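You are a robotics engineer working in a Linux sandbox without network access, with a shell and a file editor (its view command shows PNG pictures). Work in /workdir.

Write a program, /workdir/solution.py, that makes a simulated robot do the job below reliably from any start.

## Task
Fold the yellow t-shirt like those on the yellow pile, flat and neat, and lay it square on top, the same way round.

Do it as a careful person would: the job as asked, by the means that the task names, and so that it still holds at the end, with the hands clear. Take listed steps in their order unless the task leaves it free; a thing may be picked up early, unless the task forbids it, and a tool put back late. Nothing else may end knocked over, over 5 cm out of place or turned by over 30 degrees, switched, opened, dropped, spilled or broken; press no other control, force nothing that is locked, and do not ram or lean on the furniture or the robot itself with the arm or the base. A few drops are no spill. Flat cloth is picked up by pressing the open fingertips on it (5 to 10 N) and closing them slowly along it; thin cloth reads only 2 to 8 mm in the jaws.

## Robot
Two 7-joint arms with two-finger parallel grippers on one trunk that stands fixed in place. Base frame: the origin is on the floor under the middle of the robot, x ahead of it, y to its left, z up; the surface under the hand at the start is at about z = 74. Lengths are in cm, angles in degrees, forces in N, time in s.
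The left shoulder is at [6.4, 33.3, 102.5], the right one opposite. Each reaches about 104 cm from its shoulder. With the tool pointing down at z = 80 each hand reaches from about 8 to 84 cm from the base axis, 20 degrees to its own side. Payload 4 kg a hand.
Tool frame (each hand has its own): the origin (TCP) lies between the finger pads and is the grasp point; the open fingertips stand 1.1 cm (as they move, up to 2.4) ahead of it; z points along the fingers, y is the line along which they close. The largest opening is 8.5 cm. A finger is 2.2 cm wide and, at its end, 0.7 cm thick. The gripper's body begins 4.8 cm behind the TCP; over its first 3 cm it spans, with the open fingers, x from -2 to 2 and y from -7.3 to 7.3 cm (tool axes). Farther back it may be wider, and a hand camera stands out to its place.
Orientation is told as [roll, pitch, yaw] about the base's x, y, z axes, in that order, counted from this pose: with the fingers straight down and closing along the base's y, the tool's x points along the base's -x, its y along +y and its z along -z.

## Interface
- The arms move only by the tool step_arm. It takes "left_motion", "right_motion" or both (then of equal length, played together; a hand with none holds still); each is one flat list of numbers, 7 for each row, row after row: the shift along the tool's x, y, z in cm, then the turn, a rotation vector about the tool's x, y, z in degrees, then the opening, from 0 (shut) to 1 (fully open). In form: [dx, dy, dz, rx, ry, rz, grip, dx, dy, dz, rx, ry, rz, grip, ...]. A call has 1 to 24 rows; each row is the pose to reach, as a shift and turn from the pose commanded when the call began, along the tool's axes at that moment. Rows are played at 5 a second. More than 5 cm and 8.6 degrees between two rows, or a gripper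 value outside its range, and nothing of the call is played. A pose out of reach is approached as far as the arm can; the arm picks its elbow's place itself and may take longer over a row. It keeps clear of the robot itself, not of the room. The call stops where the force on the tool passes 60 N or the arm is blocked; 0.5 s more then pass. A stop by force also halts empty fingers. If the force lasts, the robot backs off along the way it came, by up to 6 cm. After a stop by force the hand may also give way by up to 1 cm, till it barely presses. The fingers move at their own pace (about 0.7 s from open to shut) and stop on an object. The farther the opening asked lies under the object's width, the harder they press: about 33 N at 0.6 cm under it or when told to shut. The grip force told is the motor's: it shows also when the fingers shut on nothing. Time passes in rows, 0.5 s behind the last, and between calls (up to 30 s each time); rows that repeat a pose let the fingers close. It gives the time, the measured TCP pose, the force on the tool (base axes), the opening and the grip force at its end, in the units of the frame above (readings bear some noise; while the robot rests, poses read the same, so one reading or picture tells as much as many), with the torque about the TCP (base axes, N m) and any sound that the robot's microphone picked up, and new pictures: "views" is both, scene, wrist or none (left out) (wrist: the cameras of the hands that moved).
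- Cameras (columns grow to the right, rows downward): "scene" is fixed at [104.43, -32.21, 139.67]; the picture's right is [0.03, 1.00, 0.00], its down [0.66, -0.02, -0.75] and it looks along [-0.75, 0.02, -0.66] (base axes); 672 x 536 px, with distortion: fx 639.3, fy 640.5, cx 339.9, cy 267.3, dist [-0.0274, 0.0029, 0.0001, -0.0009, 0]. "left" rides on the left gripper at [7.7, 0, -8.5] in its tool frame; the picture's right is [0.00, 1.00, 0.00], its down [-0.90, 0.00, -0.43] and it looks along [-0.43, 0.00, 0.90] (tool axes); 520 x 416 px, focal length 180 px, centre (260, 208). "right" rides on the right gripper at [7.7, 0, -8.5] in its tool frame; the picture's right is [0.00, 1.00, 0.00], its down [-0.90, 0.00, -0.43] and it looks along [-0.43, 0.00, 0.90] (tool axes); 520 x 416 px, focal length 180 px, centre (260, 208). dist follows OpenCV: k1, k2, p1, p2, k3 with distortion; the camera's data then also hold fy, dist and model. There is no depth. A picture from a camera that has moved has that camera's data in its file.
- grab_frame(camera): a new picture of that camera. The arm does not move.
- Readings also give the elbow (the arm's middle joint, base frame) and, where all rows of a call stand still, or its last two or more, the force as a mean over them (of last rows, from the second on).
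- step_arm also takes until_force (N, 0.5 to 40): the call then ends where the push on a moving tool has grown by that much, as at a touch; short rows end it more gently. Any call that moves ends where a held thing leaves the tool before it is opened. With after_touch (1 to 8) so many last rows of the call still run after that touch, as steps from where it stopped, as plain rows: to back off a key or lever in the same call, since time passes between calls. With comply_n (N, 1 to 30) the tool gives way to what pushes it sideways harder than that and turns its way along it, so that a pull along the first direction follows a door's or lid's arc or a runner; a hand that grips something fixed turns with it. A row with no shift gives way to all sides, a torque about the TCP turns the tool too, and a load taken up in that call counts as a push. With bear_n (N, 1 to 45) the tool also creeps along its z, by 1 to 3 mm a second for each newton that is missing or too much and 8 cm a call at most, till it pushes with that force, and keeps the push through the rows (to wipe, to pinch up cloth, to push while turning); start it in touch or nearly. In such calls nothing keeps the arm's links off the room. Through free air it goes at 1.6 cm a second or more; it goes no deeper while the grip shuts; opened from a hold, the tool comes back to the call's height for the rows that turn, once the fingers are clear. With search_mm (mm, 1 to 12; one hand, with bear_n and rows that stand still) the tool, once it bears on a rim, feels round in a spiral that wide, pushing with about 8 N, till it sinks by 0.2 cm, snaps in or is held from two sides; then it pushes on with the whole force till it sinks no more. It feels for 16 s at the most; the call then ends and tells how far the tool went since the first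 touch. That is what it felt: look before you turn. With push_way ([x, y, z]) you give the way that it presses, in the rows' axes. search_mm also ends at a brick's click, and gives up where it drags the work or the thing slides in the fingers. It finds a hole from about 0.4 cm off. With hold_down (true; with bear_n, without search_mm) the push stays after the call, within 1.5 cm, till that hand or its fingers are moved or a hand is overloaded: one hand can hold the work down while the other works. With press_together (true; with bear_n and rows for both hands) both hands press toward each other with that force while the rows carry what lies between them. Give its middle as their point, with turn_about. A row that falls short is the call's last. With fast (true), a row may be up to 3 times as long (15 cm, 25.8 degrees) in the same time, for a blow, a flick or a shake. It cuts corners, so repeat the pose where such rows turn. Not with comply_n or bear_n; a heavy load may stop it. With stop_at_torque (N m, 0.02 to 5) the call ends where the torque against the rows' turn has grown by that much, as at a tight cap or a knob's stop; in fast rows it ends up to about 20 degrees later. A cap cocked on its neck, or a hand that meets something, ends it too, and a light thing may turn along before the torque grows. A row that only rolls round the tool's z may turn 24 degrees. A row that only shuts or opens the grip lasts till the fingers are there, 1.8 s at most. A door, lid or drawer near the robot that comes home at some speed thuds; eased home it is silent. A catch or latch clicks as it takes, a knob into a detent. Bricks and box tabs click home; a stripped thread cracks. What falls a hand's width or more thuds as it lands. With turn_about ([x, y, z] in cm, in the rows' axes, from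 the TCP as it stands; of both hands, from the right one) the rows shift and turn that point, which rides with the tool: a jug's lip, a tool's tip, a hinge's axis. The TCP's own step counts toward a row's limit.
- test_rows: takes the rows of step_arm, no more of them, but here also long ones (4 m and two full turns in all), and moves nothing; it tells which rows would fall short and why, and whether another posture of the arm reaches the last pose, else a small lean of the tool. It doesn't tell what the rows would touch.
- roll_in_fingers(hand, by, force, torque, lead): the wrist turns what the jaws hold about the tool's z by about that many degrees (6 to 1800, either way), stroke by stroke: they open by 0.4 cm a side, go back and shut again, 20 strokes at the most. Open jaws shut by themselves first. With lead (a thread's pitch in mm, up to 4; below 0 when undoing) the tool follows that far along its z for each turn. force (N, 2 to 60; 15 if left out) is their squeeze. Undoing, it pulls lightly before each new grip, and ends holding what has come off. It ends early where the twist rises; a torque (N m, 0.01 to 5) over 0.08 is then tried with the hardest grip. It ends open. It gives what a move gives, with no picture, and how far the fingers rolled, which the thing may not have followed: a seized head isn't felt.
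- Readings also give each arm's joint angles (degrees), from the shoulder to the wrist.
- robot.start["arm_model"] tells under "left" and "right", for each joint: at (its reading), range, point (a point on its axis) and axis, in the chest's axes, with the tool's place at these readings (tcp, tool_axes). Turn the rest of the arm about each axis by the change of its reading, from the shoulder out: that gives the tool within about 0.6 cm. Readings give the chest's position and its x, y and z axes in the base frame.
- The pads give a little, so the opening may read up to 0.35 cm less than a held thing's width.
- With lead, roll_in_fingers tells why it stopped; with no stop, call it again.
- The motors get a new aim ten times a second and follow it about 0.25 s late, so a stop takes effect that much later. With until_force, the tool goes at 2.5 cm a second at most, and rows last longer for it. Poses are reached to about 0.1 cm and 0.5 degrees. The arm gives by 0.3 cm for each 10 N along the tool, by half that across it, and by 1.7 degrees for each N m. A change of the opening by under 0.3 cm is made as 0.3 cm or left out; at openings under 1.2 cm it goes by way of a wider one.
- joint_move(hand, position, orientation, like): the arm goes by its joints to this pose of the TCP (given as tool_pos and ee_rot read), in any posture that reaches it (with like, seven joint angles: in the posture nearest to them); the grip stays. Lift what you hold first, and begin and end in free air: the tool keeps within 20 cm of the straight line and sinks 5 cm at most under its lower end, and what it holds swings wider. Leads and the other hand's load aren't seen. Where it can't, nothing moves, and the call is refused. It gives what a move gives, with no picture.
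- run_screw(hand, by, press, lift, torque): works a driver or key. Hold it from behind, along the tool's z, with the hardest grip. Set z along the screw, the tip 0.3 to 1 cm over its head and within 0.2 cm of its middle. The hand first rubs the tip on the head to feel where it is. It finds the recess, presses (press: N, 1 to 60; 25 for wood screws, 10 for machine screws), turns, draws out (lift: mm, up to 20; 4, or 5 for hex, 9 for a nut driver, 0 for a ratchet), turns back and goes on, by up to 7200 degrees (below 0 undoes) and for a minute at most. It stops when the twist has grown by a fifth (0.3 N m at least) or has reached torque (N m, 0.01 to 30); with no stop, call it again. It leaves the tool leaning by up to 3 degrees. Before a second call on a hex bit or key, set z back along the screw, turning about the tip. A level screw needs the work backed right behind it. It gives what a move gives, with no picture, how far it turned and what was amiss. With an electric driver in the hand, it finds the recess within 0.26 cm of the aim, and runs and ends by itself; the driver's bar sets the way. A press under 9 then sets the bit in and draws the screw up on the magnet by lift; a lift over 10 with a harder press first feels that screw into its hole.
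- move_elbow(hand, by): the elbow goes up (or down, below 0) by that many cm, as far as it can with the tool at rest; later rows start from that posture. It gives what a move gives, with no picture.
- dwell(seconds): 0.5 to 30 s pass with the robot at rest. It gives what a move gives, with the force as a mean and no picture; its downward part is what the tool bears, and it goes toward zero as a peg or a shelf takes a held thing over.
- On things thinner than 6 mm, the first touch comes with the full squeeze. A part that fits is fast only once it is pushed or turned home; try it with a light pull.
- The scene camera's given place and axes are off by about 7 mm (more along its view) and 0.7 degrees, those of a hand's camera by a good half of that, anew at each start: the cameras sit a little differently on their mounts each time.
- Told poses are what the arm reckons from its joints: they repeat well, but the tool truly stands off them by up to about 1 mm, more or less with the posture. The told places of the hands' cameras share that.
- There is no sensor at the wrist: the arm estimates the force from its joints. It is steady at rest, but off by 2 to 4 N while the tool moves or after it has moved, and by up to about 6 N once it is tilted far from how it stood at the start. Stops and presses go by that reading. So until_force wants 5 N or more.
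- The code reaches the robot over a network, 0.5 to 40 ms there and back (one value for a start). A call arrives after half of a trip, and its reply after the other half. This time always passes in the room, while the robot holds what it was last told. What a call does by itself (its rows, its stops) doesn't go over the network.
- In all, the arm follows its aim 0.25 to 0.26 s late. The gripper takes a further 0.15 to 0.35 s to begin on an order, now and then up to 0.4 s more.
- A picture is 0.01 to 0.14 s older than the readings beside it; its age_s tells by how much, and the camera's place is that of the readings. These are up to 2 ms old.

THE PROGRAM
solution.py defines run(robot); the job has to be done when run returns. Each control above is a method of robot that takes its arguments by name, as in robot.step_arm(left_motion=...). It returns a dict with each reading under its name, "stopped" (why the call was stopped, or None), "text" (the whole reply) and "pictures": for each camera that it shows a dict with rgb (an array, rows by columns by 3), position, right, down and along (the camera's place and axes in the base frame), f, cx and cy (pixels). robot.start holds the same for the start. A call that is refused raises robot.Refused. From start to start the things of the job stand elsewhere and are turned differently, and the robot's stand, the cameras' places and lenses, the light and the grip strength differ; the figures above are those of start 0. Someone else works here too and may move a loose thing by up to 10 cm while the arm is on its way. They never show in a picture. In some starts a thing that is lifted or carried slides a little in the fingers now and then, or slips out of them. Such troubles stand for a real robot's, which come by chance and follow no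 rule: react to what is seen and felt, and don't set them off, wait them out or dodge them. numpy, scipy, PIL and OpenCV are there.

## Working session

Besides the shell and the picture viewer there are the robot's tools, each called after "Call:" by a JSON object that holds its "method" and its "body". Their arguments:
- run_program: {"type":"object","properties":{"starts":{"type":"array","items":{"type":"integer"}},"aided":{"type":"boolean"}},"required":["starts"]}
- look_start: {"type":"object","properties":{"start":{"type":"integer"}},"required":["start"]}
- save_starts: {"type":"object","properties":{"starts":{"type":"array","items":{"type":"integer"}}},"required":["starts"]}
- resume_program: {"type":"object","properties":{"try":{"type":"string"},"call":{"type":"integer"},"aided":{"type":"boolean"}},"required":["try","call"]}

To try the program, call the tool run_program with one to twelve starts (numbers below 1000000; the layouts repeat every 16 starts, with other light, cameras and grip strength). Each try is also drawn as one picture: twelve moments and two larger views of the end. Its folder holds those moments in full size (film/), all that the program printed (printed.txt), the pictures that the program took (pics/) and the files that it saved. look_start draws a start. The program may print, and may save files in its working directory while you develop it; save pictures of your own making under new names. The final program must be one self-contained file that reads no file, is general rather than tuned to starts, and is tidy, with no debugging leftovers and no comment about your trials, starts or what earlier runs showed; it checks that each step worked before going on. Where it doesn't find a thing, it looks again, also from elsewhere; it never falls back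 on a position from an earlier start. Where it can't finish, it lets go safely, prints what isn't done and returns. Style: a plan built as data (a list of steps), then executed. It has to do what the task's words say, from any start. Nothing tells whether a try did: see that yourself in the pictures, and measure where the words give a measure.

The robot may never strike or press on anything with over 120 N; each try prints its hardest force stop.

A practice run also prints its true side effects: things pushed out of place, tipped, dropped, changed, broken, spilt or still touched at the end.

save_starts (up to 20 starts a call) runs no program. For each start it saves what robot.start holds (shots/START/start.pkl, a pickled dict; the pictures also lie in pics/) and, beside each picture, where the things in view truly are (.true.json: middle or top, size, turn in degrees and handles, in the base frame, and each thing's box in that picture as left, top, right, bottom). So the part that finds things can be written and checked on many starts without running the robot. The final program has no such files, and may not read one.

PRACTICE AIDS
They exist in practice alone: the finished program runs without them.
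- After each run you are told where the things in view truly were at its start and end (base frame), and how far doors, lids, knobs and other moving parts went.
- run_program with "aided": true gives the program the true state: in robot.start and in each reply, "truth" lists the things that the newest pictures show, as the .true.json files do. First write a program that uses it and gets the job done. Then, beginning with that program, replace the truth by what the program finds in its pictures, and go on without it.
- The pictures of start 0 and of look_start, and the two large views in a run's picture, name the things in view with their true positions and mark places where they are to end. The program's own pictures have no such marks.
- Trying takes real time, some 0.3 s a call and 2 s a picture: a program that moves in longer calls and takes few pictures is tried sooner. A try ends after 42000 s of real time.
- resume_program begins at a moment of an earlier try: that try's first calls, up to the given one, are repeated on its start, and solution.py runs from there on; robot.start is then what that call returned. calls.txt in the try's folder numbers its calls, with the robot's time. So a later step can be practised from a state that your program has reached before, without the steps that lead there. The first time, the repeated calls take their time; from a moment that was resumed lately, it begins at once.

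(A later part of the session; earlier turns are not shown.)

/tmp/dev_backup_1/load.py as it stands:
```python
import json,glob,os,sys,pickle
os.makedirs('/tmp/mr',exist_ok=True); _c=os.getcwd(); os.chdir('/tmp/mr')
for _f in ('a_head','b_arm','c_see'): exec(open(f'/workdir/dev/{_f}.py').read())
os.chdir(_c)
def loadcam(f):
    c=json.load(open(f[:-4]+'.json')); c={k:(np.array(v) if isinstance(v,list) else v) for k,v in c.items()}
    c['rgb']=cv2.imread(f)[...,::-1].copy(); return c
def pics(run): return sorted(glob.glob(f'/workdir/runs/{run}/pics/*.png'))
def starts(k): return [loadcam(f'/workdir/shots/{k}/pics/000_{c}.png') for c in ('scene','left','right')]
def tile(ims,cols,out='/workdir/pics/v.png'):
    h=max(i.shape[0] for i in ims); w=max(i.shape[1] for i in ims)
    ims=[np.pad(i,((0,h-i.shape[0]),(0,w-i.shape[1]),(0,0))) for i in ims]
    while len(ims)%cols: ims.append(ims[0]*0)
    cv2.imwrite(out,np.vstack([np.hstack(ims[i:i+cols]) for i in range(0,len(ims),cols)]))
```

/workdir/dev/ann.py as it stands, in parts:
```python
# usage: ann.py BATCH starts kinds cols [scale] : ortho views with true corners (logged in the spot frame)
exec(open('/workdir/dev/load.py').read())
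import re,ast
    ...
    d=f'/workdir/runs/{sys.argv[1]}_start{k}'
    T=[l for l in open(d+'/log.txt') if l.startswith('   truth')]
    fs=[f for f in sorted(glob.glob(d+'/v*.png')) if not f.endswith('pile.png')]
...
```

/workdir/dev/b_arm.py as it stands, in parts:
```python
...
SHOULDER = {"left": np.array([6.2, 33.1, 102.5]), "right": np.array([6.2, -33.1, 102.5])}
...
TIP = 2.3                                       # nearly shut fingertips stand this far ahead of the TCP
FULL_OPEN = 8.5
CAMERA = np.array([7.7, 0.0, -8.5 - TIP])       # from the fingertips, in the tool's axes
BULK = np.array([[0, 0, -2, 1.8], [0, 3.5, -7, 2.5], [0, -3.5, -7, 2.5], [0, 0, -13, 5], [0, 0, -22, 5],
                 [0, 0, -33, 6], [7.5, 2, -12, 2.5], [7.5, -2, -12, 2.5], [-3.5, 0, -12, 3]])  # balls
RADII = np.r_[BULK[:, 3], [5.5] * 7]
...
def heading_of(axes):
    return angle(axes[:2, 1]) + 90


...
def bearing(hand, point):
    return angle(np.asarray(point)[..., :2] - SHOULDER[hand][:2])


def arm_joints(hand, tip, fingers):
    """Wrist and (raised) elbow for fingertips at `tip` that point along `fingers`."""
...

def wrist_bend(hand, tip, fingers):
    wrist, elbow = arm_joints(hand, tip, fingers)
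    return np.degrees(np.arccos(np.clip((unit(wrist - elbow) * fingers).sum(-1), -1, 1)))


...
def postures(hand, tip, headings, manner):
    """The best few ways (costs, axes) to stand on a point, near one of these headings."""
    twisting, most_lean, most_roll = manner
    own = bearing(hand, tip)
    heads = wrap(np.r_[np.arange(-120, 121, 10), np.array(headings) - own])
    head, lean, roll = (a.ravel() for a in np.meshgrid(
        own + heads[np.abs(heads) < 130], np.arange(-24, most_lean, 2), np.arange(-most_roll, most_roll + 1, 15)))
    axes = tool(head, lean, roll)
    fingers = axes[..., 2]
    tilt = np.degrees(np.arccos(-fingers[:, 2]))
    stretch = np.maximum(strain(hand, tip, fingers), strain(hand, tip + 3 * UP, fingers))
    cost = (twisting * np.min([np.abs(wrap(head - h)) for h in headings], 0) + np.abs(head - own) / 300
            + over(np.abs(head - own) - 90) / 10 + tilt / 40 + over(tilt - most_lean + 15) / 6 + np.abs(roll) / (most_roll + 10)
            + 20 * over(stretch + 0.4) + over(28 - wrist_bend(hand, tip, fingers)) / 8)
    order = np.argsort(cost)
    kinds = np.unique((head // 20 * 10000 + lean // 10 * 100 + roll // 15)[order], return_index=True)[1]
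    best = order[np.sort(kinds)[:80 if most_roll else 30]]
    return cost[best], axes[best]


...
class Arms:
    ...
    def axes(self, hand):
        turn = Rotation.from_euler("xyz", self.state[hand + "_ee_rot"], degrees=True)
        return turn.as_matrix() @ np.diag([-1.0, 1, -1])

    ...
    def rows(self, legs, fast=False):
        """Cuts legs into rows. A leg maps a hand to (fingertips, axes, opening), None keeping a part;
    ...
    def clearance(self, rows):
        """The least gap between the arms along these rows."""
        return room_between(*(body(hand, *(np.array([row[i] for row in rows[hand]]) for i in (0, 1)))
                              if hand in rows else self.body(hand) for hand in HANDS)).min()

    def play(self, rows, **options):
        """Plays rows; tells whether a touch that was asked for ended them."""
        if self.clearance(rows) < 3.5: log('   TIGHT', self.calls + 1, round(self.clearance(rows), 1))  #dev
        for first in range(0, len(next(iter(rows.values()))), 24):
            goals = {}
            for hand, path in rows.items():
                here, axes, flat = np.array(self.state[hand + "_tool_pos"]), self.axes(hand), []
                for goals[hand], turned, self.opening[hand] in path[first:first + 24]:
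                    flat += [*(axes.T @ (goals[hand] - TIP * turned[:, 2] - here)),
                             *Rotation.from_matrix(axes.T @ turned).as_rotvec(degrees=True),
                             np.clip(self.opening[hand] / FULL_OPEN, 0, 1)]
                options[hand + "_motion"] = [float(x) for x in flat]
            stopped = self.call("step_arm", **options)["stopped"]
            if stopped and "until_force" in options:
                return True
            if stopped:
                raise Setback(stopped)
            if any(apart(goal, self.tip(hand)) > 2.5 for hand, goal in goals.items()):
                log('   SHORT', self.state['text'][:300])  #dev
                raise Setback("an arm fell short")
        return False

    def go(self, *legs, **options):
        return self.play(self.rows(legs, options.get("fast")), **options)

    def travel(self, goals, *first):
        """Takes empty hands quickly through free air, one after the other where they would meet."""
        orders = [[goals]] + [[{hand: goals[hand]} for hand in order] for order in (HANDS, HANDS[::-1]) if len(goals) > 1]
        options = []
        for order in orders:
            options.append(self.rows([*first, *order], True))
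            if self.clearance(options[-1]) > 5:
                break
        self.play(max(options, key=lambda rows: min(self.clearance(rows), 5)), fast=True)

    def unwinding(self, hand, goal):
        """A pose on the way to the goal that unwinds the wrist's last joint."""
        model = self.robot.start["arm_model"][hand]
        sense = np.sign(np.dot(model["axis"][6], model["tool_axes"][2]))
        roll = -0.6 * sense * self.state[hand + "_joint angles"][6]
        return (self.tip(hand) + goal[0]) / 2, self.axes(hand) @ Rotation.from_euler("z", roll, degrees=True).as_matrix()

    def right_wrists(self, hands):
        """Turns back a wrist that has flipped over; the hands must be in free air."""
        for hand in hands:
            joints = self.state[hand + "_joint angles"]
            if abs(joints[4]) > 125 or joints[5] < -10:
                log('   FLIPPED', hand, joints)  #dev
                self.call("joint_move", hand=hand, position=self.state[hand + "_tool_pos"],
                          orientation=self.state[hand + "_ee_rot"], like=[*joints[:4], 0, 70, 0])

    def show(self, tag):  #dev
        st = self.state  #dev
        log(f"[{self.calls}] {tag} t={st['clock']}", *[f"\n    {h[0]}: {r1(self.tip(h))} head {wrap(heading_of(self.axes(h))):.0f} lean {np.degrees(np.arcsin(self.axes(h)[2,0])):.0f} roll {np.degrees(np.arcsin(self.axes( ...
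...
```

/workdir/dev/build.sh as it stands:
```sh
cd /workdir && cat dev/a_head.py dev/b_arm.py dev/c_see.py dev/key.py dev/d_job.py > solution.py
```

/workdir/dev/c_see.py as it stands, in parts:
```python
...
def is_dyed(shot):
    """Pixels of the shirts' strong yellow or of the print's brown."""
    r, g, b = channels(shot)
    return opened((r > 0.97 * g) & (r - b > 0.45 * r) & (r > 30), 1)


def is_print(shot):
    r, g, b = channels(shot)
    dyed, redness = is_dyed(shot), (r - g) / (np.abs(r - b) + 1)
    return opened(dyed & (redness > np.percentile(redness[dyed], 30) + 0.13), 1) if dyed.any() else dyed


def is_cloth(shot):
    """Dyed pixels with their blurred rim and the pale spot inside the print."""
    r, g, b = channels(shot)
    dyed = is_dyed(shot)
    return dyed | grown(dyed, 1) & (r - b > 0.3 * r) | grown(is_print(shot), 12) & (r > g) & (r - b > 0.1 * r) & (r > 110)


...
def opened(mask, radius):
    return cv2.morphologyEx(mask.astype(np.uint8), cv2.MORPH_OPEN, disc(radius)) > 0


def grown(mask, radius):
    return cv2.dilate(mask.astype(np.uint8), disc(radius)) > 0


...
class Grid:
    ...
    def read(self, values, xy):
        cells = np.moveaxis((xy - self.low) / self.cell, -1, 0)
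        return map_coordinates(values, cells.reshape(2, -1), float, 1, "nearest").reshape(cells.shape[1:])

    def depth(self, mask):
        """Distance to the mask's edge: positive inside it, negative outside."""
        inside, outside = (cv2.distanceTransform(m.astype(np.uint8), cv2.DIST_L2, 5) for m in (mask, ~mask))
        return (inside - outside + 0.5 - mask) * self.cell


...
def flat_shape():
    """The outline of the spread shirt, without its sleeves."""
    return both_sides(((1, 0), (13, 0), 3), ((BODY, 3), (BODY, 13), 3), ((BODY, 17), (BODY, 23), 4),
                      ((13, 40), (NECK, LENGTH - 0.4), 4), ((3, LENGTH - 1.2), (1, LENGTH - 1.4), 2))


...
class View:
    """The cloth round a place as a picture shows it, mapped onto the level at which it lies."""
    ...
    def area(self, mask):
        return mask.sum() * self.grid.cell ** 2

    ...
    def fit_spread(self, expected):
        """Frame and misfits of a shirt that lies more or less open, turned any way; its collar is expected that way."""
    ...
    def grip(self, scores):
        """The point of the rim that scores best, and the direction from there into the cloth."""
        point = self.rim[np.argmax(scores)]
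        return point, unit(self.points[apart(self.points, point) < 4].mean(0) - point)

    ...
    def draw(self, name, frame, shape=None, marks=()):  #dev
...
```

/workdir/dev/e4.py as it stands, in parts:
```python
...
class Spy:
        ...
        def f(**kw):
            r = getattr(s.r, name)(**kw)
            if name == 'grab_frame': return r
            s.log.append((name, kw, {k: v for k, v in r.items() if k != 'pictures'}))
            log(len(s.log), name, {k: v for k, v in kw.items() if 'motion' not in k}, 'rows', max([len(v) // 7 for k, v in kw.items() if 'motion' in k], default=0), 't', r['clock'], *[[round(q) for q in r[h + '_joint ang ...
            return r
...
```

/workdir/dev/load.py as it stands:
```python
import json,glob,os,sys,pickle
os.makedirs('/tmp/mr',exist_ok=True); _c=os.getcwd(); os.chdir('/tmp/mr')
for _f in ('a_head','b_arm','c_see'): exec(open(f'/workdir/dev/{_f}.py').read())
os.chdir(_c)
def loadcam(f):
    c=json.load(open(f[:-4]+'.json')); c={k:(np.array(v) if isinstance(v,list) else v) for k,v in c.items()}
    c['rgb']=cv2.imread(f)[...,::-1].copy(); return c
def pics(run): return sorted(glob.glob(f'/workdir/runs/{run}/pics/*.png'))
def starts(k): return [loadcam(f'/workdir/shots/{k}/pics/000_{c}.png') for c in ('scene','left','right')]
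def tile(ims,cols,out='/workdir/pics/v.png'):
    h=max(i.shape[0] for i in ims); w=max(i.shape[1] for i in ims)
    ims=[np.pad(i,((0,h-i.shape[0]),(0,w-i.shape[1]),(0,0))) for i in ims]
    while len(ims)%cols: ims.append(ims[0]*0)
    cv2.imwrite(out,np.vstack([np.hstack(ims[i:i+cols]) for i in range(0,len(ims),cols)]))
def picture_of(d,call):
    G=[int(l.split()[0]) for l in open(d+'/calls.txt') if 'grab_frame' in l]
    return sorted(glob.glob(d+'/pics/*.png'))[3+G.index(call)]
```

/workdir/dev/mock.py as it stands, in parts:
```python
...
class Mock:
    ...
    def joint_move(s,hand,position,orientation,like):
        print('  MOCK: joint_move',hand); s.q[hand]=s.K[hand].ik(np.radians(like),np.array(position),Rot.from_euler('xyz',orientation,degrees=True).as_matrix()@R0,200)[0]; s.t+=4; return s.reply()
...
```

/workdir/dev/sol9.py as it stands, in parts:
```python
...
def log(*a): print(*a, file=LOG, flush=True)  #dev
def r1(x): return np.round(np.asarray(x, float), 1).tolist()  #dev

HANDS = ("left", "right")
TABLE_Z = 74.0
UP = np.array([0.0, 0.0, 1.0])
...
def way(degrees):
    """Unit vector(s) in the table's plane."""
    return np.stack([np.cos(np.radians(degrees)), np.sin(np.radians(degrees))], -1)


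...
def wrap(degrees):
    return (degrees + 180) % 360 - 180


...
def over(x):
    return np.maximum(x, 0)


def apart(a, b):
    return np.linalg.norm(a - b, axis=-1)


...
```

```bash
cd /workdir
python3 - <<'EOF'
import re
def sub(s,a,b,n=1):
    assert s.count(a)>=1,a
    assert n!=1 or s.count(a)==1,('many',a)
    return s.replace(a,b)
s=open('dev/b_arm.py').read()
s=sub(s,'''def wrist_bend(hand, tip, fingers):''','''def upright_joints(hand, tip, axes):
    """About the joint angles with which the arm takes this pose, its elbow raised."""
    wrist, elbow = arm_joints(hand, tip, axes[:, 2])
    sense, own = -1 if hand == "left" else 1, bearing(hand, wrist)
    upper, fore, fingers = (np.degrees(np.arctan2(link[:2] @ way(own), link[2]))
                            for link in (elbow - SHOULDER[hand], wrist - elbow, axes[:, 2]))
    return wrap(np.array([sense * own, upper, 0, fore - upper, 0, fingers - fore, sense * (heading_of(axes) - own)]))


def elbow_out(hand, tip, fingers):
    """How far the elbow stands out from over the shoulder; near zero the arm is apt to turn over."""
    wrist, elbow = arm_joints(hand, tip, fingers)
    return ((elbow - SHOULDER[hand])[..., :2] * way(bearing(hand, wrist))).sum(-1)


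def wrist_bend(hand, tip, fingers):''')
s=sub(s,'''            + 20 * over(stretch + 0.4) + over(28 - wrist_bend(hand, tip, fingers)) / 8)''','''            + 20 * over(stretch + 0.4) + over(28 - wrist_bend(hand, tip, fingers)) / 8 + over(8 - elbow_out(hand, tip, fingers)) / 4)''')
a=s.index('    def travel(self, goals, *first):'); b=s.index('    def unwinding(')
s=s[:a]+'''    def swing(self, hand, tip, axes):
        """Goes to a pose in free air by the joints, into the posture with the elbow raised, if the robot can."""
        turn = Rotation.from_matrix(axes @ FLIP).as_euler("xyz", degrees=True)
        log('   swing', hand, [round(q) for q in self.state[hand + "_joint angles"]], '->', r1(upright_joints(hand, tip, axes)))  #dev
        with suppress(self.robot.Refused):
            self.state.update(self.robot.joint_move(hand=hand, position=(tip - TIP * axes[:, 2]).tolist(), orientation=turn.tolist(),
                                                    like=upright_joints(hand, tip, axes).tolist()))
            self.calls += 1; log('     done', [round(q) for q in self.state[hand + "_joint angles"]], self.state['clock'], self.state.get('stopped'))  #dev

    def straighten(self, hands, most=30):
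        """Raises again an elbow that has drifted aside, and turns back a wrist that has turned over."""
        for hand in hands:
            joints = self.state[hand + "_joint angles"]
            if self.tip(hand)[2] > FREE_AIR - 1 and (abs(joints[2]) > most or abs(joints[4]) > most + 45 or joints[5] < 0):
                self.swing(hand, self.tip(hand), self.axes(hand))

    def travel(self, goals):
        """Takes empty hands up and quickly through free air, one after the other where they would meet."""
        first = {hand: (self.tip(hand) + UP * min(FREE_AIR - self.tip(hand)[2], 12), None, goal[2])
                 for hand, goal in goals.items() if self.tip(hand)[2] < FREE_AIR - 3}
        awkward = [hand for hand, (tip, axes, _) in goals.items()
                   if self.state[hand + "_joint angles"][1] < 7 or elbow_out(hand, tip, axes[:, 2]) < 5]
        if awkward:
            leaving = {hand: goal for hand, goal in goals.items() if hand not in awkward and goal[0][2] > FREE_AIR}
            if first or leaving:
                self.go(first, leaving, fast=True)
            for hand in awkward:
                tip, axes, _ = goals[hand]
                self.swing(hand, tip + over(FREE_AIR - tip[2]) * UP, axes)
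            first = {}
        goals = {hand: goal for hand, goal in goals.items()
                 if apart(goal[0], self.tip(hand)) + abs(goal[2] - self.opening[hand]) > 0.6 or hand not in awkward}
        options = []
        for order in [[goals]] * bool(goals) + [[{hand: goals[hand]} for hand in hands] for hands in (HANDS, HANDS[::-1]) if len(goals) > 1]:
            options.append(self.rows([first] * bool(first) + order, True))
            if self.clearance(options[-1]) > 5:
                break
        if options:
            self.play(max(options, key=lambda rows: min(self.clearance(rows), 5)), fast=True)
        self.straighten(goals)

'''+s[b:]
a=s.index('    def right_wrists('); b=s.index('    def show(')
s=s[:a]+s[b:]
s=sub(s,"return turn.as_matrix() @ np.diag([-1.0, 1, -1])","return turn.as_matrix() @ FLIP")
s=sub(s,"FULL_OPEN = 8.5\n","FULL_OPEN = 8.5\nFLIP = np.diag([-1.0, 1, -1])                   # the tool's axes where its orientation reads zero\nFREE_AIR = TABLE_Z + 17                         # above all that stands on the table\n")
s=sub(s,"self.state['text'][:300])","' '.join(l for l in self.state['text'].split(chr(10)) if not l.startswith(('left_', 'right_', 'chest')))[:400])")
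open('dev/b_arm.py','w').write(s)

s=open('dev/c_see.py').read()
s=sub(s,'''    dyed, redness = is_dyed(shot), (r - g) / (np.abs(r - b) + 1)
    return opened(dyed & (redness > np.percentile(redness[dyed], 30) + 0.13), 1) if dyed.any() else dyed''','''    dyed, redness, depth = is_dyed(shot), (r - g) / (np.abs(r - b) + 1), (r - b) / (r + 1)
    if not dyed.any():
        return dyed
    return opened(grown(dyed, 20) & (depth > 0.64 * np.median(depth[dyed])) & (redness > np.percentile(redness[dyed], 30) + 0.13), 1)''')
s=sub(s,'''    dyed = is_dyed(shot)
    return dyed | grown(dyed, 1) & (r - b > 0.3 * r) | grown(is_print(shot), 12) & (r > g) & (r - b > 0.1 * r) & (r > 110)''','''    brown = is_print(shot)
    dyed = is_dyed(shot) | brown
    return dyed | grown(dyed, 1) & (r - b > 0.3 * r) | grown(brown, 12) & (r > g) & (r - b > 0.1 * r) & (r > 110)''')
s=sub(s,'''"""Pixels of the shirts' strong yellow or of the print's brown."""''','''"""Pixels of the shirts' strong yellow; in dim light the print's brown passes too."""''')
open('dev/c_see.py','w').write(s)
EOF
cat > /tmp/g.py <<'EOF'
exec(open('/workdir/dev/load.py').read())
import re,ast
ims=[]
for k in (16,17,22,24,25,26,29,31):
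    d=f'/workdir/runs/009_start{k}'; L=open(d+'/log.txt').read().split('\n')
    for i,l in enumerate(L):
        if ' FLAT ' not in l or float(re.search(r'area (\d+)',l).group(1))<950: continue
        call=int(l[1:l.index(']')]); s=loadcam(picture_of(d,call)); c=np.array(ast.literal_eval(re.search(r"'centre': (\[.*?\])",L[i+1]).group(1)))[:2]
        v=View(s,c,0.4,42,lambda lv:apart(lv[...,:2],c)<31); f,m=v.fit_spread(np.array([.7,.7])); x,y=f.own(v.rim); marks=[];out=[]
        for sc in (lambda sd: 0.75*y+sd-3*over(sd-14.5), lambda sd: sd+0.35*y-3*over(27-y)-3*over(sd-19)):
            g=[v.grip(sc(sd)) for sd in (-x,x)]; g=[p+2.3*n for p,n in g]; marks+=g; out.append(round(float(apart(*g))))
        v.draw('/tmp/t',f,flat_shape(),marks); im=cv2.imread('/tmp/t.png')[20:300,30:290].copy()
        cv2.putText(im,f'{k}/{call} {out} p{v.area(v.print):.0f} m{np.abs(m).mean():.1f}',(3,14),0,.5,(255,255,255),1); ims.append(im)
tile(ims,7)
EOF
python3 /tmp/g.py
```

```text
(no output)
```

View /workdir/pics/v.png

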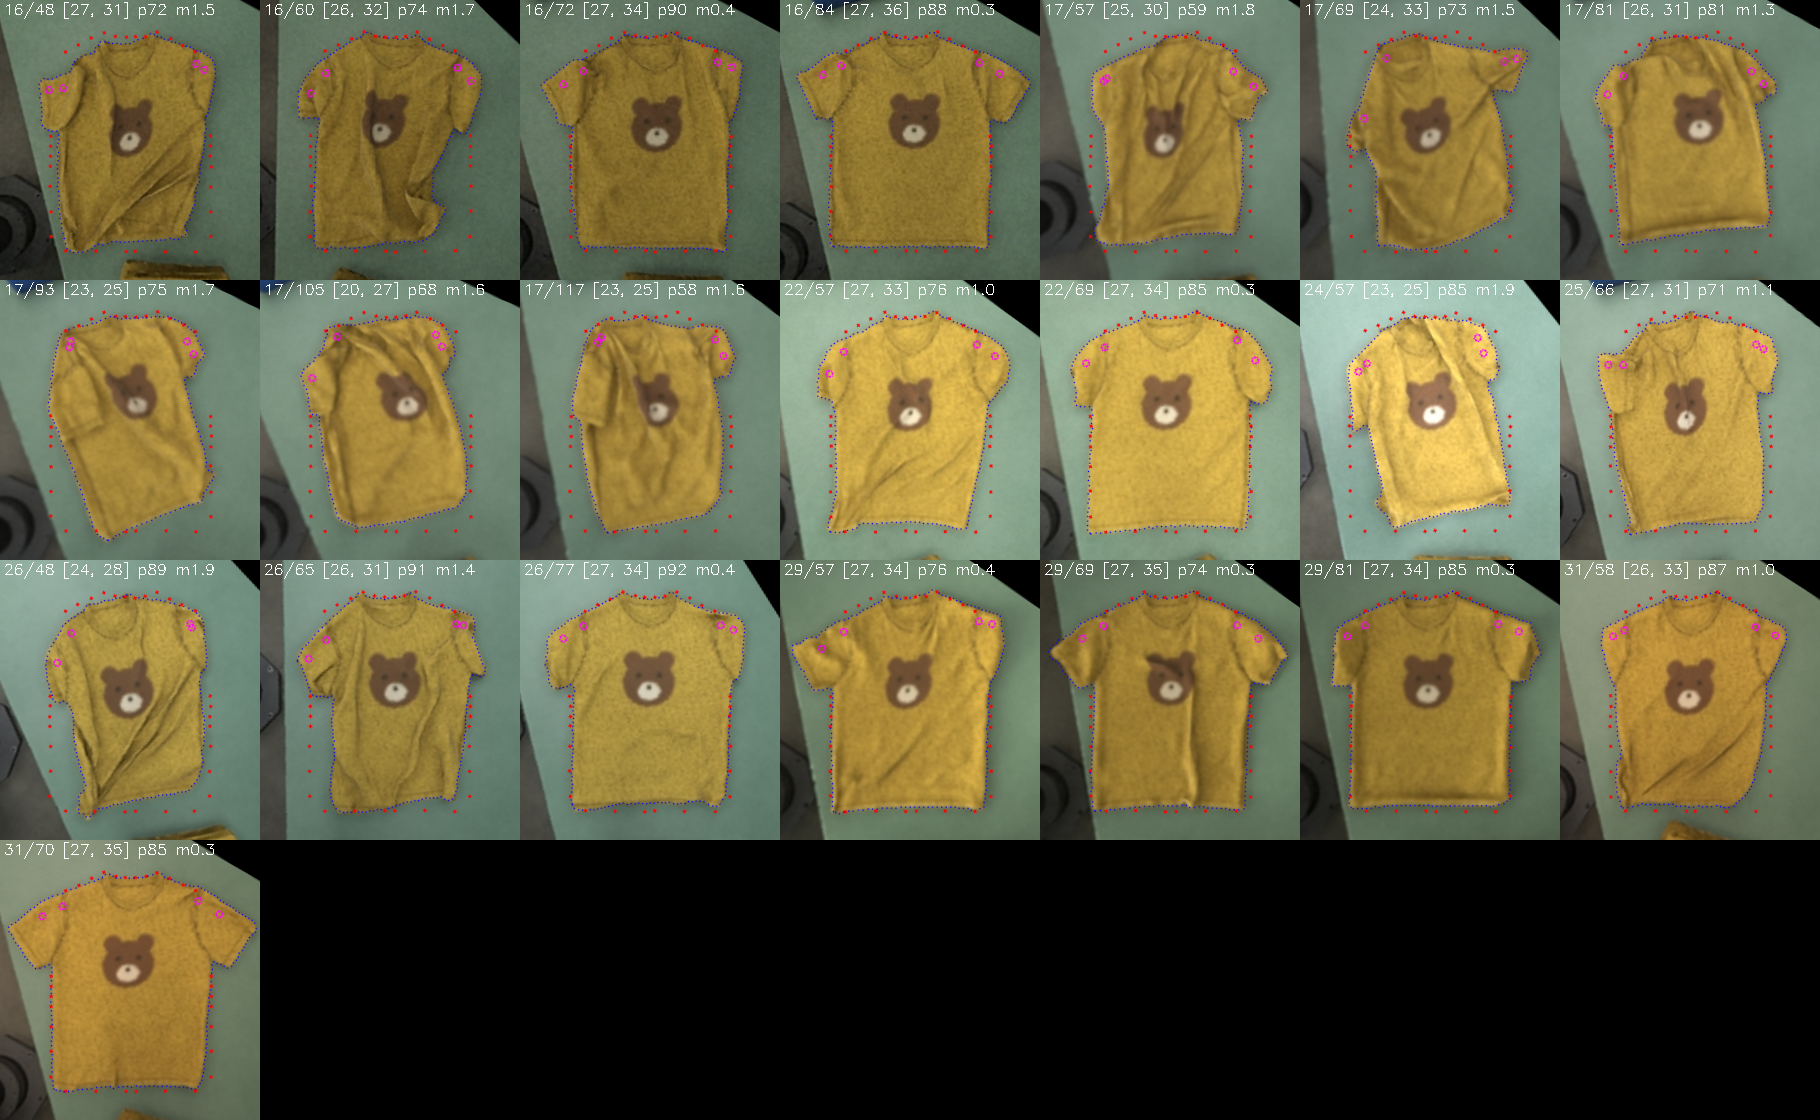

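```bash
cd /workdir; wc -l dev/*.py | tail -40; cat dev/a_head.py; cat dev/b_arm.py
```

```text
    70 dev/a_head.py
    17 dev/ann.py
   357 dev/b_arm.py
    97 dev/base.py
   247 dev/c_see.py
   691 dev/d_job.py
    47 dev/e2.py
   244 dev/e3.py
    60 dev/e4.py
     9 dev/key.py
    16 dev/lay16.py
    68 dev/lib.py
    17 dev/load.py
   104 dev/mock.py
    12 dev/mockrun.py
    15 dev/ortho.py
    52 dev/see.py
    12 dev/sheet.py
    10 dev/sheet2.py
  1332 dev/sol9.py
    22 dev/strip.py
    15 dev/t1.py
    32 dev/topmap.py
    14 dev/vs.py
   103 dev/world.py
  3663 total
from contextlib import suppress
from dataclasses import dataclass

import cv2
import numpy as np
from scipy.ndimage import map_coordinates
from scipy.optimize import least_squares
from scipy.spatial.transform import Rotation, Slerp
LOG = open('log.txt', 'w')  #dev
def log(*a): print(*a, file=LOG, flush=True)  #dev
def r1(x): return np.round(np.asarray(x, float), 1).tolist()  #dev

HANDS = ("left", "right")
TABLE_Z = 74.0
UP = np.array([0.0, 0.0, 1.0])


# ---------------------------------------------------------------- plane geometry

def unit(v):
    return v / (np.linalg.norm(v, axis=-1, keepdims=True) + 1e-9)


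def way(degrees):
    """Unit vector(s) in the table's plane."""
    return np.stack([np.cos(np.radians(degrees)), np.sin(np.radians(degrees))], -1)


def angle(v):
    return np.degrees(np.arctan2(v[..., 1], v[..., 0]))


def wrap(degrees):
    return (degrees + 180) % 360 - 180


def left_of(v):
    return np.stack([-v[..., 1], v[..., 0]], -1)


def above(xy, height):
    """Point(s) at a height over the table."""
    xy = np.asarray(xy, float)
    return np.concatenate([xy, np.broadcast_to(TABLE_Z + height, xy.shape[:-1])[..., None]], -1)


def over(x):
    return np.maximum(x, 0)


def apart(a, b):
    return np.linalg.norm(a - b, axis=-1)


class Frame:
    """A garment's own axes on the table: y runs toward the collar, x to the right of that."""

    def __init__(self, origin, up):
        self.origin, self.up, self.right = origin, up, -left_of(up)

    def at(self, x, y):
        return self.origin + np.multiply.outer(x, self.right) + np.multiply.outer(y, self.up)

    def own(self, xy):
        return (xy - self.origin) @ self.right, (xy - self.origin) @ self.up


class Setback(Exception):
    """A step did not work out; the text says how."""



# ---------------------------------------------------------------- the arms

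SHOULDER = {"left": np.array([6.2, 33.1, 102.5]), "right": np.array([6.2, -33.1, 102.5])}
UPPER_ARM, FOREARM, HAND = 42.1, 31.4, 33.3     # the hand: from the wrist to the fingertips
TIP = 2.3                                       # nearly shut fingertips stand this far ahead of the TCP
FULL_OPEN = 8.5
FLIP = np.diag([-1.0, 1, -1])                   # the tool's axes where its orientation reads zero
FREE_AIR = TABLE_Z + 17                         # above all that stands on the table
CAMERA = np.array([7.7, 0.0, -8.5 - TIP])       # from the fingertips, in the tool's axes
BULK = np.array([[0, 0, -2, 1.8], [0, 3.5, -7, 2.5], [0, -3.5, -7, 2.5], [0, 0, -13, 5], [0, 0, -22, 5],
                 [0, 0, -33, 6], [7.5, 2, -12, 2.5], [7.5, -2, -12, 2.5], [-3.5, 0, -12, 3]])  # balls
RADII = np.r_[BULK[:, 3], [5.5] * 7]


def tool(heading, lean=0.0, roll=0.0):
    """Tool axes: the camera faces along the heading, the fingers lean that way and roll to the left."""
    heading, lean, roll = (a[..., None] for a in np.broadcast_arrays(*map(np.radians, (heading, lean, roll))))
    ahead = np.concatenate([np.cos(heading), np.sin(heading), 0 * heading], -1)
    up = np.cos(roll) * UP + np.sin(roll) * np.cross(ahead, UP)
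    sine, cosine = np.sin(lean), np.cos(lean)
    return np.stack([cosine * ahead + sine * up, np.cross(ahead, up), sine * ahead - cosine * up], -1)


def heading_of(axes):
    return angle(axes[:2, 1]) + 90


def between(first, second, share):
    return Slerp([0, 1], Rotation.from_matrix([first, second]))(share).as_matrix()


def sag(axes):
    """How far the lowest corner of nearly shut fingers lies under the middle of their tips."""
    return 1.1 * abs(axes[2, 0]) + 2.0 * abs(axes[2, 1])


def heel(axes):
    """From where a leaning finger meets the cloth to the middle of its tip."""
    return axes[:, 0] * (0.8, 0.8, 1.1) * np.clip(axes[2, 0] / 0.3, -1, 1)


def other(hand):
    return HANDS[hand == "left"]


def bearing(hand, point):
    return angle(np.asarray(point)[..., :2] - SHOULDER[hand][:2])


def arm_joints(hand, tip, fingers):
    """Wrist and (raised) elbow for fingertips at `tip` that point along `fingers`."""
    wrist = tip - HAND * fingers
    line = wrist - SHOULDER[hand]
    far = np.linalg.norm(line, axis=-1, keepdims=True)
    out = line / far
    run = np.clip((far ** 2 + UPPER_ARM ** 2 - FOREARM ** 2) / (2 * far), -UPPER_ARM, UPPER_ARM)
    rise = np.sqrt(UPPER_ARM ** 2 - run ** 2)
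    return wrist, SHOULDER[hand] + run * out + rise * unit(UP - out * out[..., 2:])


def upright_joints(hand, tip, axes):
    """About the joint angles with which the arm takes this pose, its elbow raised."""
    wrist, elbow = arm_joints(hand, tip, axes[:, 2])
    sense, own = -1 if hand == "left" else 1, bearing(hand, wrist)
    upper, fore, fingers = (np.degrees(np.arctan2(link[:2] @ way(own), link[2]))
                            for link in (elbow - SHOULDER[hand], wrist - elbow, axes[:, 2]))
    return wrap(np.array([sense * own, upper, 0, fore - upper, 0, fingers - fore, sense * (heading_of(axes) - own)]))


def elbow_out(hand, tip, fingers):
    """How far the elbow stands out from over the shoulder; near zero the arm is apt to turn over."""
    wrist, elbow = arm_joints(hand, tip, fingers)
    return ((elbow - SHOULDER[hand])[..., :2] * way(bearing(hand, wrist))).sum(-1)


def wrist_bend(hand, tip, fingers):
    wrist, elbow = arm_joints(hand, tip, fingers)
    return np.degrees(np.arccos(np.clip((unit(wrist - elbow) * fingers).sum(-1), -1, 1)))


def strain(hand, tip, fingers):
    """Above zero where the arm cannot take this pose."""
    far = apart(tip - HAND * fingers, SHOULDER[hand])
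    return np.max([far - 71.8, 26.5 - far, (wrist_bend(hand, tip, fingers) - 111) / 3], 0)


def within_reach(hand, tip):
    """The point, drawn in level toward the shoulder if the stretched arm does not come so far."""
    out = tip - SHOULDER[hand]
    share = min(1, np.sqrt(over(104 ** 2 - out[2] ** 2)) / np.linalg.norm(out[:2]))
    return SHOULDER[hand] + out * (share, share, 1)


def eased(hand, tip, axes):
    """The axes, tilted no more than the arm needs to hold the fingertips there."""
    if strain(hand, tip, axes[:, 2]) <= 0:
        return axes
    tilts = np.arange(-90, 100, 0.5)
    turns = Rotation.from_rotvec(np.outer(tilts, np.r_[way(bearing(hand, tip) - 90), 0]), degrees=True)
    best = np.argmin(1000 * over(strain(hand, tip, turns.apply(axes[:, 2]))) + np.abs(tilts))
    return turns[best].as_matrix() @ axes


def lean_table():
    leans = np.array(sorted(range(-20, 92, 2), key=abs))
    out, height = np.meshgrid(np.arange(0.5, 120), np.arange(0, 72, 2), indexing="ij")
    tip = above(np.stack([out, 0 * out], -1) + SHOULDER["left"][:2], height)[:, :, None]
    fine = strain("left", tip, tool(0, leans)[..., 2]) <= -0.5
    return np.where(fine.any(-1), leans[fine.argmax(-1)], 180)


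LEANS = lean_table()


def lean_needed(hand, xy, height):
    """Least lean with which the hand reaches these places; 180 where it cannot."""
    return LEANS[np.minimum(apart(xy, SHOULDER[hand][:2]), 119).astype(int), int(min(height, 70) / 2)]


def effort(hand, xy, height=0):
    """A cost for working at these places, which rises steeply toward the end of the reach."""
    lean = np.abs(lean_needed(hand, xy, height))
    if height > 8:
        return over(lean - 60) / 10 + 100 * (lean > 84)
    return (lean / 40) ** 2 + over(lean - 42) / 2 + 100 * (lean > 54)


def body(hand, tip, axes):
    """The centres of the balls (see RADII) that fill gripper and arm."""
    wrist, elbow = arm_joints(hand, tip, axes[..., 2])
    links = [wrist + share * (elbow - wrist) for share in (1 / 3, 2 / 3, 1)]
    links += [elbow + share * (SHOULDER[hand] - elbow) for share in (0.25, 0.5, 0.75, 1)]
    gripper = tip[..., None, :] + np.einsum("...ij,bj->...bi", axes, BULK[:, :3])
    return np.concatenate([gripper, np.stack(links, -2)], -2)


def room_between(left, right):
    """The gap between two bodies."""
    square = (left ** 2).sum(-1)[..., None] + (right ** 2).sum(-1)[..., None, :] - 2 * left @ np.swapaxes(right, -1, -2)
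    return (np.sqrt(over(square)) - RADII - RADII[:, None]).min((-1, -2))


def crowding(left_xy, right_xy, height=0):
    """A cost for the arms being in each other's way with their fingertips at these places."""
    bodies = [body(hand, above(xy, height), tool(bearing(hand, xy), np.minimum(lean_needed(hand, xy, height), 90)))
              for hand, xy in zip(HANDS, (left_xy, right_xy))]
    return (over(10 - room_between(*bodies)) / 5) ** 2


# How a hand may stand on a point: the cost of a degree off the heading, the most lean, the most roll.
PINCHING, LAYING, LOOSE, ALOFT = (1 / 25, 55, 0), (1 / 20, 55, 30), (1 / 90, 55, 0), (1 / 60, 86, 75)


def postures(hand, tip, headings, manner):
    """The best few ways (costs, axes) to stand on a point, near one of these headings."""
    twisting, most_lean, most_roll = manner
    own = bearing(hand, tip)
    heads = wrap(np.r_[np.arange(-120, 121, 10), np.array(headings) - own])
    head, lean, roll = (a.ravel() for a in np.meshgrid(
        own + heads[np.abs(heads) < 130], np.arange(-24, most_lean, 2), np.arange(-most_roll, most_roll + 1, 15)))
    axes = tool(head, lean, roll)
    fingers = axes[..., 2]
    tilt = np.degrees(np.arccos(-fingers[:, 2]))
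    stretch = np.maximum(strain(hand, tip, fingers), strain(hand, tip + 3 * UP, fingers))
    cost = (twisting * np.min([np.abs(wrap(head - h)) for h in headings], 0) + np.abs(head - own) / 300
            + over(np.abs(head - own) - 90) / 10 + tilt / 40 + over(tilt - most_lean + 15) / 6 + np.abs(roll) / (most_roll + 10)
            + 20 * over(stretch + 0.4) + over(28 - wrist_bend(hand, tip, fingers)) / 8 + over(8 - elbow_out(hand, tip, fingers)) / 4)
    order = np.argsort(cost)
    kinds = np.unique((head // 20 * 10000 + lean // 10 * 100 + roll // 15)[order], return_index=True)[1]
    best = order[np.sort(kinds)[:80 if most_roll else 30]]
    return cost[best], axes[best]


def view_pose(hand, xy, height):
    """A pose whose camera, at this height, has the place in the middle of what the fingers leave free."""
    head = bearing(hand, xy)
    for lean in range(10, 70, 2):
        axes = tool(head, lean)
        tip = above(xy - way(head) * height * np.tan(np.radians(lean - 6)), height) - axes @ CAMERA
        if strain(hand, tip, axes[:, 2]) <= -2:
            break
    return tip, axes, FULL_OPEN


class Arms:
    """Moves the fingertips of one or both hands along straight legs."""

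    def __init__(self, robot):
        self.robot = robot
        self.state = dict(robot.start)
        self.opening = {hand: min(self.width(hand), FULL_OPEN) for hand in HANDS}
        self.opening = {hand: w if w > 2 else 0.0 for hand, w in self.opening.items()}  #dev
        self.calls, self.truths = 0, {}  #dev
        self.note(robot.start)  #dev

    def note(self, reply):  #dev
        for t in reply.get('truth', []):  #dev
            if t['name'] == 'yellow t-shirt': self.truths['shirt'] = t  #dev
            if t['name'].startswith('folded'): self.truths[round((t['centre'][2] - 75) / 2.1)] = t  #dev
  #dev
    def call(self, control, **arguments):
        try:
            reply = getattr(self.robot, control)(**arguments)
        except self.robot.Refused as refusal:
            raise Setback(f"the robot refused a move ({refusal})") from None
        self.state.update(reply)
        self.calls += 1; self.note(reply)  #dev
        return reply

    def axes(self, hand):
        turn = Rotation.from_euler("xyz", self.state[hand + "_ee_rot"], degrees=True)
        return turn.as_matrix() @ FLIP

    def tip(self, hand):
        return np.array(self.state[hand + "_tool_pos"], float) + TIP * self.axes(hand)[:, 2]

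    def body(self, hand):
        return body(hand, self.tip(hand), self.axes(hand))

    def width(self, hand):
        return self.state[hand + "_width"]

    def push(self, hand):
        return self.state[hand + "_force"][2]

    def picture(self, camera):
        return self.call("grab_frame", camera=camera)["pictures"][camera]

    def stances(self, tips, headings, manner, near=None):
        """Tool axes for each of these hands on its point, with room between the arms, and like those in `near`."""
        options = {hand: postures(hand, tip, headings[hand], manner) for hand, tip in tips.items()}
        bodies = [body(hand, tips[hand], options[hand][1]) if hand in tips else self.body(hand)[None] for hand in HANDS]
        costs = [options[hand][0] if hand in tips else np.zeros(1) for hand in HANDS]
        if near:
            costs = [cost + Rotation.from_matrix(near[hand].T @ options[hand][1]).magnitude() ** 2 for hand, cost in zip(HANDS, costs)]
        gap = room_between(bodies[0][:, None], bodies[1][None])
        cost = costs[0][:, None] + costs[1] + over(9 - gap) / 2 + 2 * over(4 - gap)
        best = dict(zip(HANDS, np.unravel_index(np.argmin(cost), cost.shape)))
        return {hand: options[hand][1][best[hand]] for hand in tips}

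    def rows(self, legs, fast=False):
        """Cuts legs into rows. A leg maps a hand to (fingertips, axes, opening), None keeping a part;
        it may also name its least number of "rows" and its longest "step"."""
        hands = [hand for hand in HANDS if any(hand in leg for leg in legs)]
        now = {hand: (self.tip(hand), self.axes(hand), self.opening[hand]) for hand in hands}
        rows = {hand: [] for hand in hands}
        shares = np.linspace(0, 1, 21)
        for leg in legs:
            need, moves = np.full(20, leg.get("rows", 1) / 20.01), {}
            for hand in hands:
                start = now[hand]
                goal = [old if new is None else new for new, old in zip((*leg.get(hand, ()), None, None, None), start)]
                goal[0] = within_reach(hand, goal[0])
                turns = Rotation.from_matrix([start[1]] + [
                    eased(hand, start[0] + s * (goal[0] - start[0]), axes)
                    for s, axes in zip(shares[1:], between(start[1], goal[1], shares[1:]))])
                step = apart(goal[0], start[0]) / 20 / leg.get("step", 13.5 if fast else 4.5)
                swing = np.degrees((turns[1:] * turns[:-1].inv()).magnitude()) / (24 if fast else 8)
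                need = np.maximum(need, np.maximum(step, swing))
                moves[hand] = start, goal, Slerp(shares, turns)
                now[hand] = goal[0], turns[-1].as_matrix(), goal[2]
            total = np.r_[0, np.cumsum(need)]
            for s in np.interp(np.linspace(0, total[-1], int(np.ceil(total[-1])) + 1)[1:], total, shares):
                for hand, (start, goal, turns) in moves.items():
                    rows[hand].append((start[0] + s * (goal[0] - start[0]), turns(s).as_matrix(),
                                       start[2] + s * (goal[2] - start[2])))
        return rows

    def clearance(self, rows):
        """The least gap between the arms along these rows."""
        return room_between(*(body(hand, *(np.array([row[i] for row in rows[hand]]) for i in (0, 1)))
                              if hand in rows else self.body(hand) for hand in HANDS)).min()

    def play(self, rows, **options):
        """Plays rows; tells whether a touch that was asked for ended them."""
        if self.clearance(rows) < 3.5: log('   TIGHT', self.calls + 1, round(self.clearance(rows), 1))  #dev
        for first in range(0, len(next(iter(rows.values()))), 24):
            goals = {}
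            for hand, path in rows.items():
                here, axes, flat = np.array(self.state[hand + "_tool_pos"]), self.axes(hand), []
                for goals[hand], turned, self.opening[hand] in path[first:first + 24]:
                    flat += [*(axes.T @ (goals[hand] - TIP * turned[:, 2] - here)),
                             *Rotation.from_matrix(axes.T @ turned).as_rotvec(degrees=True),
                             np.clip(self.opening[hand] / FULL_OPEN, 0, 1)]
                options[hand + "_motion"] = [float(x) for x in flat]
            stopped = self.call("step_arm", **options)["stopped"]
            if stopped and "until_force" in options:
                return True
            if stopped:
                raise Setback(stopped)
            if any(apart(goal, self.tip(hand)) > 2.5 for hand, goal in goals.items()):
                log('   SHORT', ' '.join(l for l in self.state['text'].split(chr(10)) if not l.startswith(('left_', 'right_', 'chest')))[:400])  #dev
                raise Setback("an arm fell short")
        return False

    def go(self, *legs, **options):
        return self.play(self.rows(legs, options.get("fast")), **options)

    def swing(self, hand, tip, axes):
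        """Goes to a pose in free air by the joints, into the posture with the elbow raised, if the robot can."""
        turn = Rotation.from_matrix(axes @ FLIP).as_euler("xyz", degrees=True)
        log('   swing', hand, [round(q) for q in self.state[hand + "_joint angles"]], '->', r1(upright_joints(hand, tip, axes)))  #dev
        with suppress(self.robot.Refused):
            self.state.update(self.robot.joint_move(hand=hand, position=(tip - TIP * axes[:, 2]).tolist(), orientation=turn.tolist(),
                                                    like=upright_joints(hand, tip, axes).tolist()))
            self.calls += 1; log('     done', [round(q) for q in self.state[hand + "_joint angles"]], self.state['clock'], self.state.get('stopped'))  #dev

    def straighten(self, hands, most=30):
        """Raises again an elbow that has drifted aside, and turns back a wrist that has turned over."""
        for hand in hands:
            joints = self.state[hand + "_joint angles"]
            if self.tip(hand)[2] > FREE_AIR - 1 and (abs(joints[2]) > most or abs(joints[4]) > most + 45 or joints[5] < 0):
                self.swing(hand, self.tip(hand), self.axes(hand))

    def travel(self, goals):
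        """Takes empty hands up and quickly through free air, one after the other where they would meet."""
        first = {hand: (self.tip(hand) + UP * min(FREE_AIR - self.tip(hand)[2], 12), None, goal[2])
                 for hand, goal in goals.items() if self.tip(hand)[2] < FREE_AIR - 3}
        awkward = [hand for hand, (tip, axes, _) in goals.items()
                   if self.state[hand + "_joint angles"][1] < 7 or elbow_out(hand, tip, axes[:, 2]) < 5]
        if awkward:
            leaving = {hand: goal for hand, goal in goals.items() if hand not in awkward and goal[0][2] > FREE_AIR}
            if first or leaving:
                self.go(first, leaving, fast=True)
            for hand in awkward:
                tip, axes, _ = goals[hand]
                self.swing(hand, tip + over(FREE_AIR - tip[2]) * UP, axes)
            first = {}
        goals = {hand: goal for hand, goal in goals.items()
                 if apart(goal[0], self.tip(hand)) + abs(goal[2] - self.opening[hand]) > 0.6 or hand not in awkward}
        options = []
        for order in [[goals]] * bool(goals) + [[{hand: goals[hand]} for hand in hands] for hands in (HANDS, HANDS[::-1]) if len(goals) > 1]:
            options.append(self.rows([first] * bool(first) + order, True))
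            if self.clearance(options[-1]) > 5:
                break
        if options:
            self.play(max(options, key=lambda rows: min(self.clearance(rows), 5)), fast=True)
        self.straighten(goals)

    def unwinding(self, hand, goal):
        """A pose on the way to the goal that unwinds the wrist's last joint."""
        model = self.robot.start["arm_model"][hand]
        sense = np.sign(np.dot(model["axis"][6], model["tool_axes"][2]))
        roll = -0.6 * sense * self.state[hand + "_joint angles"][6]
        return (self.tip(hand) + goal[0]) / 2, self.axes(hand) @ Rotation.from_euler("z", roll, degrees=True).as_matrix()

    def show(self, tag):  #dev
        st = self.state  #dev
        log(f"[{self.calls}] {tag} t={st['clock']}", *[f"\n    {h[0]}: {r1(self.tip(h))} head {wrap(heading_of(self.axes(h))):.0f} lean {np.degrees(np.arcsin(self.axes(h)[2,0])):.0f} roll {np.degrees(np.arcsin(self.axes(h)[2,1])):.0f} F{st[h+'_force']} w{st[h+'_width']} q{[round(q) for q in st[h+'_joint angles']]}" for h in HANDS])  #dev
  #dev
    def tell(self, frame=None):  #dev
        t = self.truths.get('shirt')  #dev
        if not t: return  #dev
        own = lambda P: [r1([*frame.own(np.array(p[:2])), p[2] - 74]) for p in P] if frame else P  #dev
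        log('   truth', 'own', own(t['own_corners']), 'neck', own([t['neck']]), 'corners', own(t['corners']), {k: t[k] for k in t if k not in ('own_corners', 'neck', 'corners', 'name', 'box')})  #dev
```

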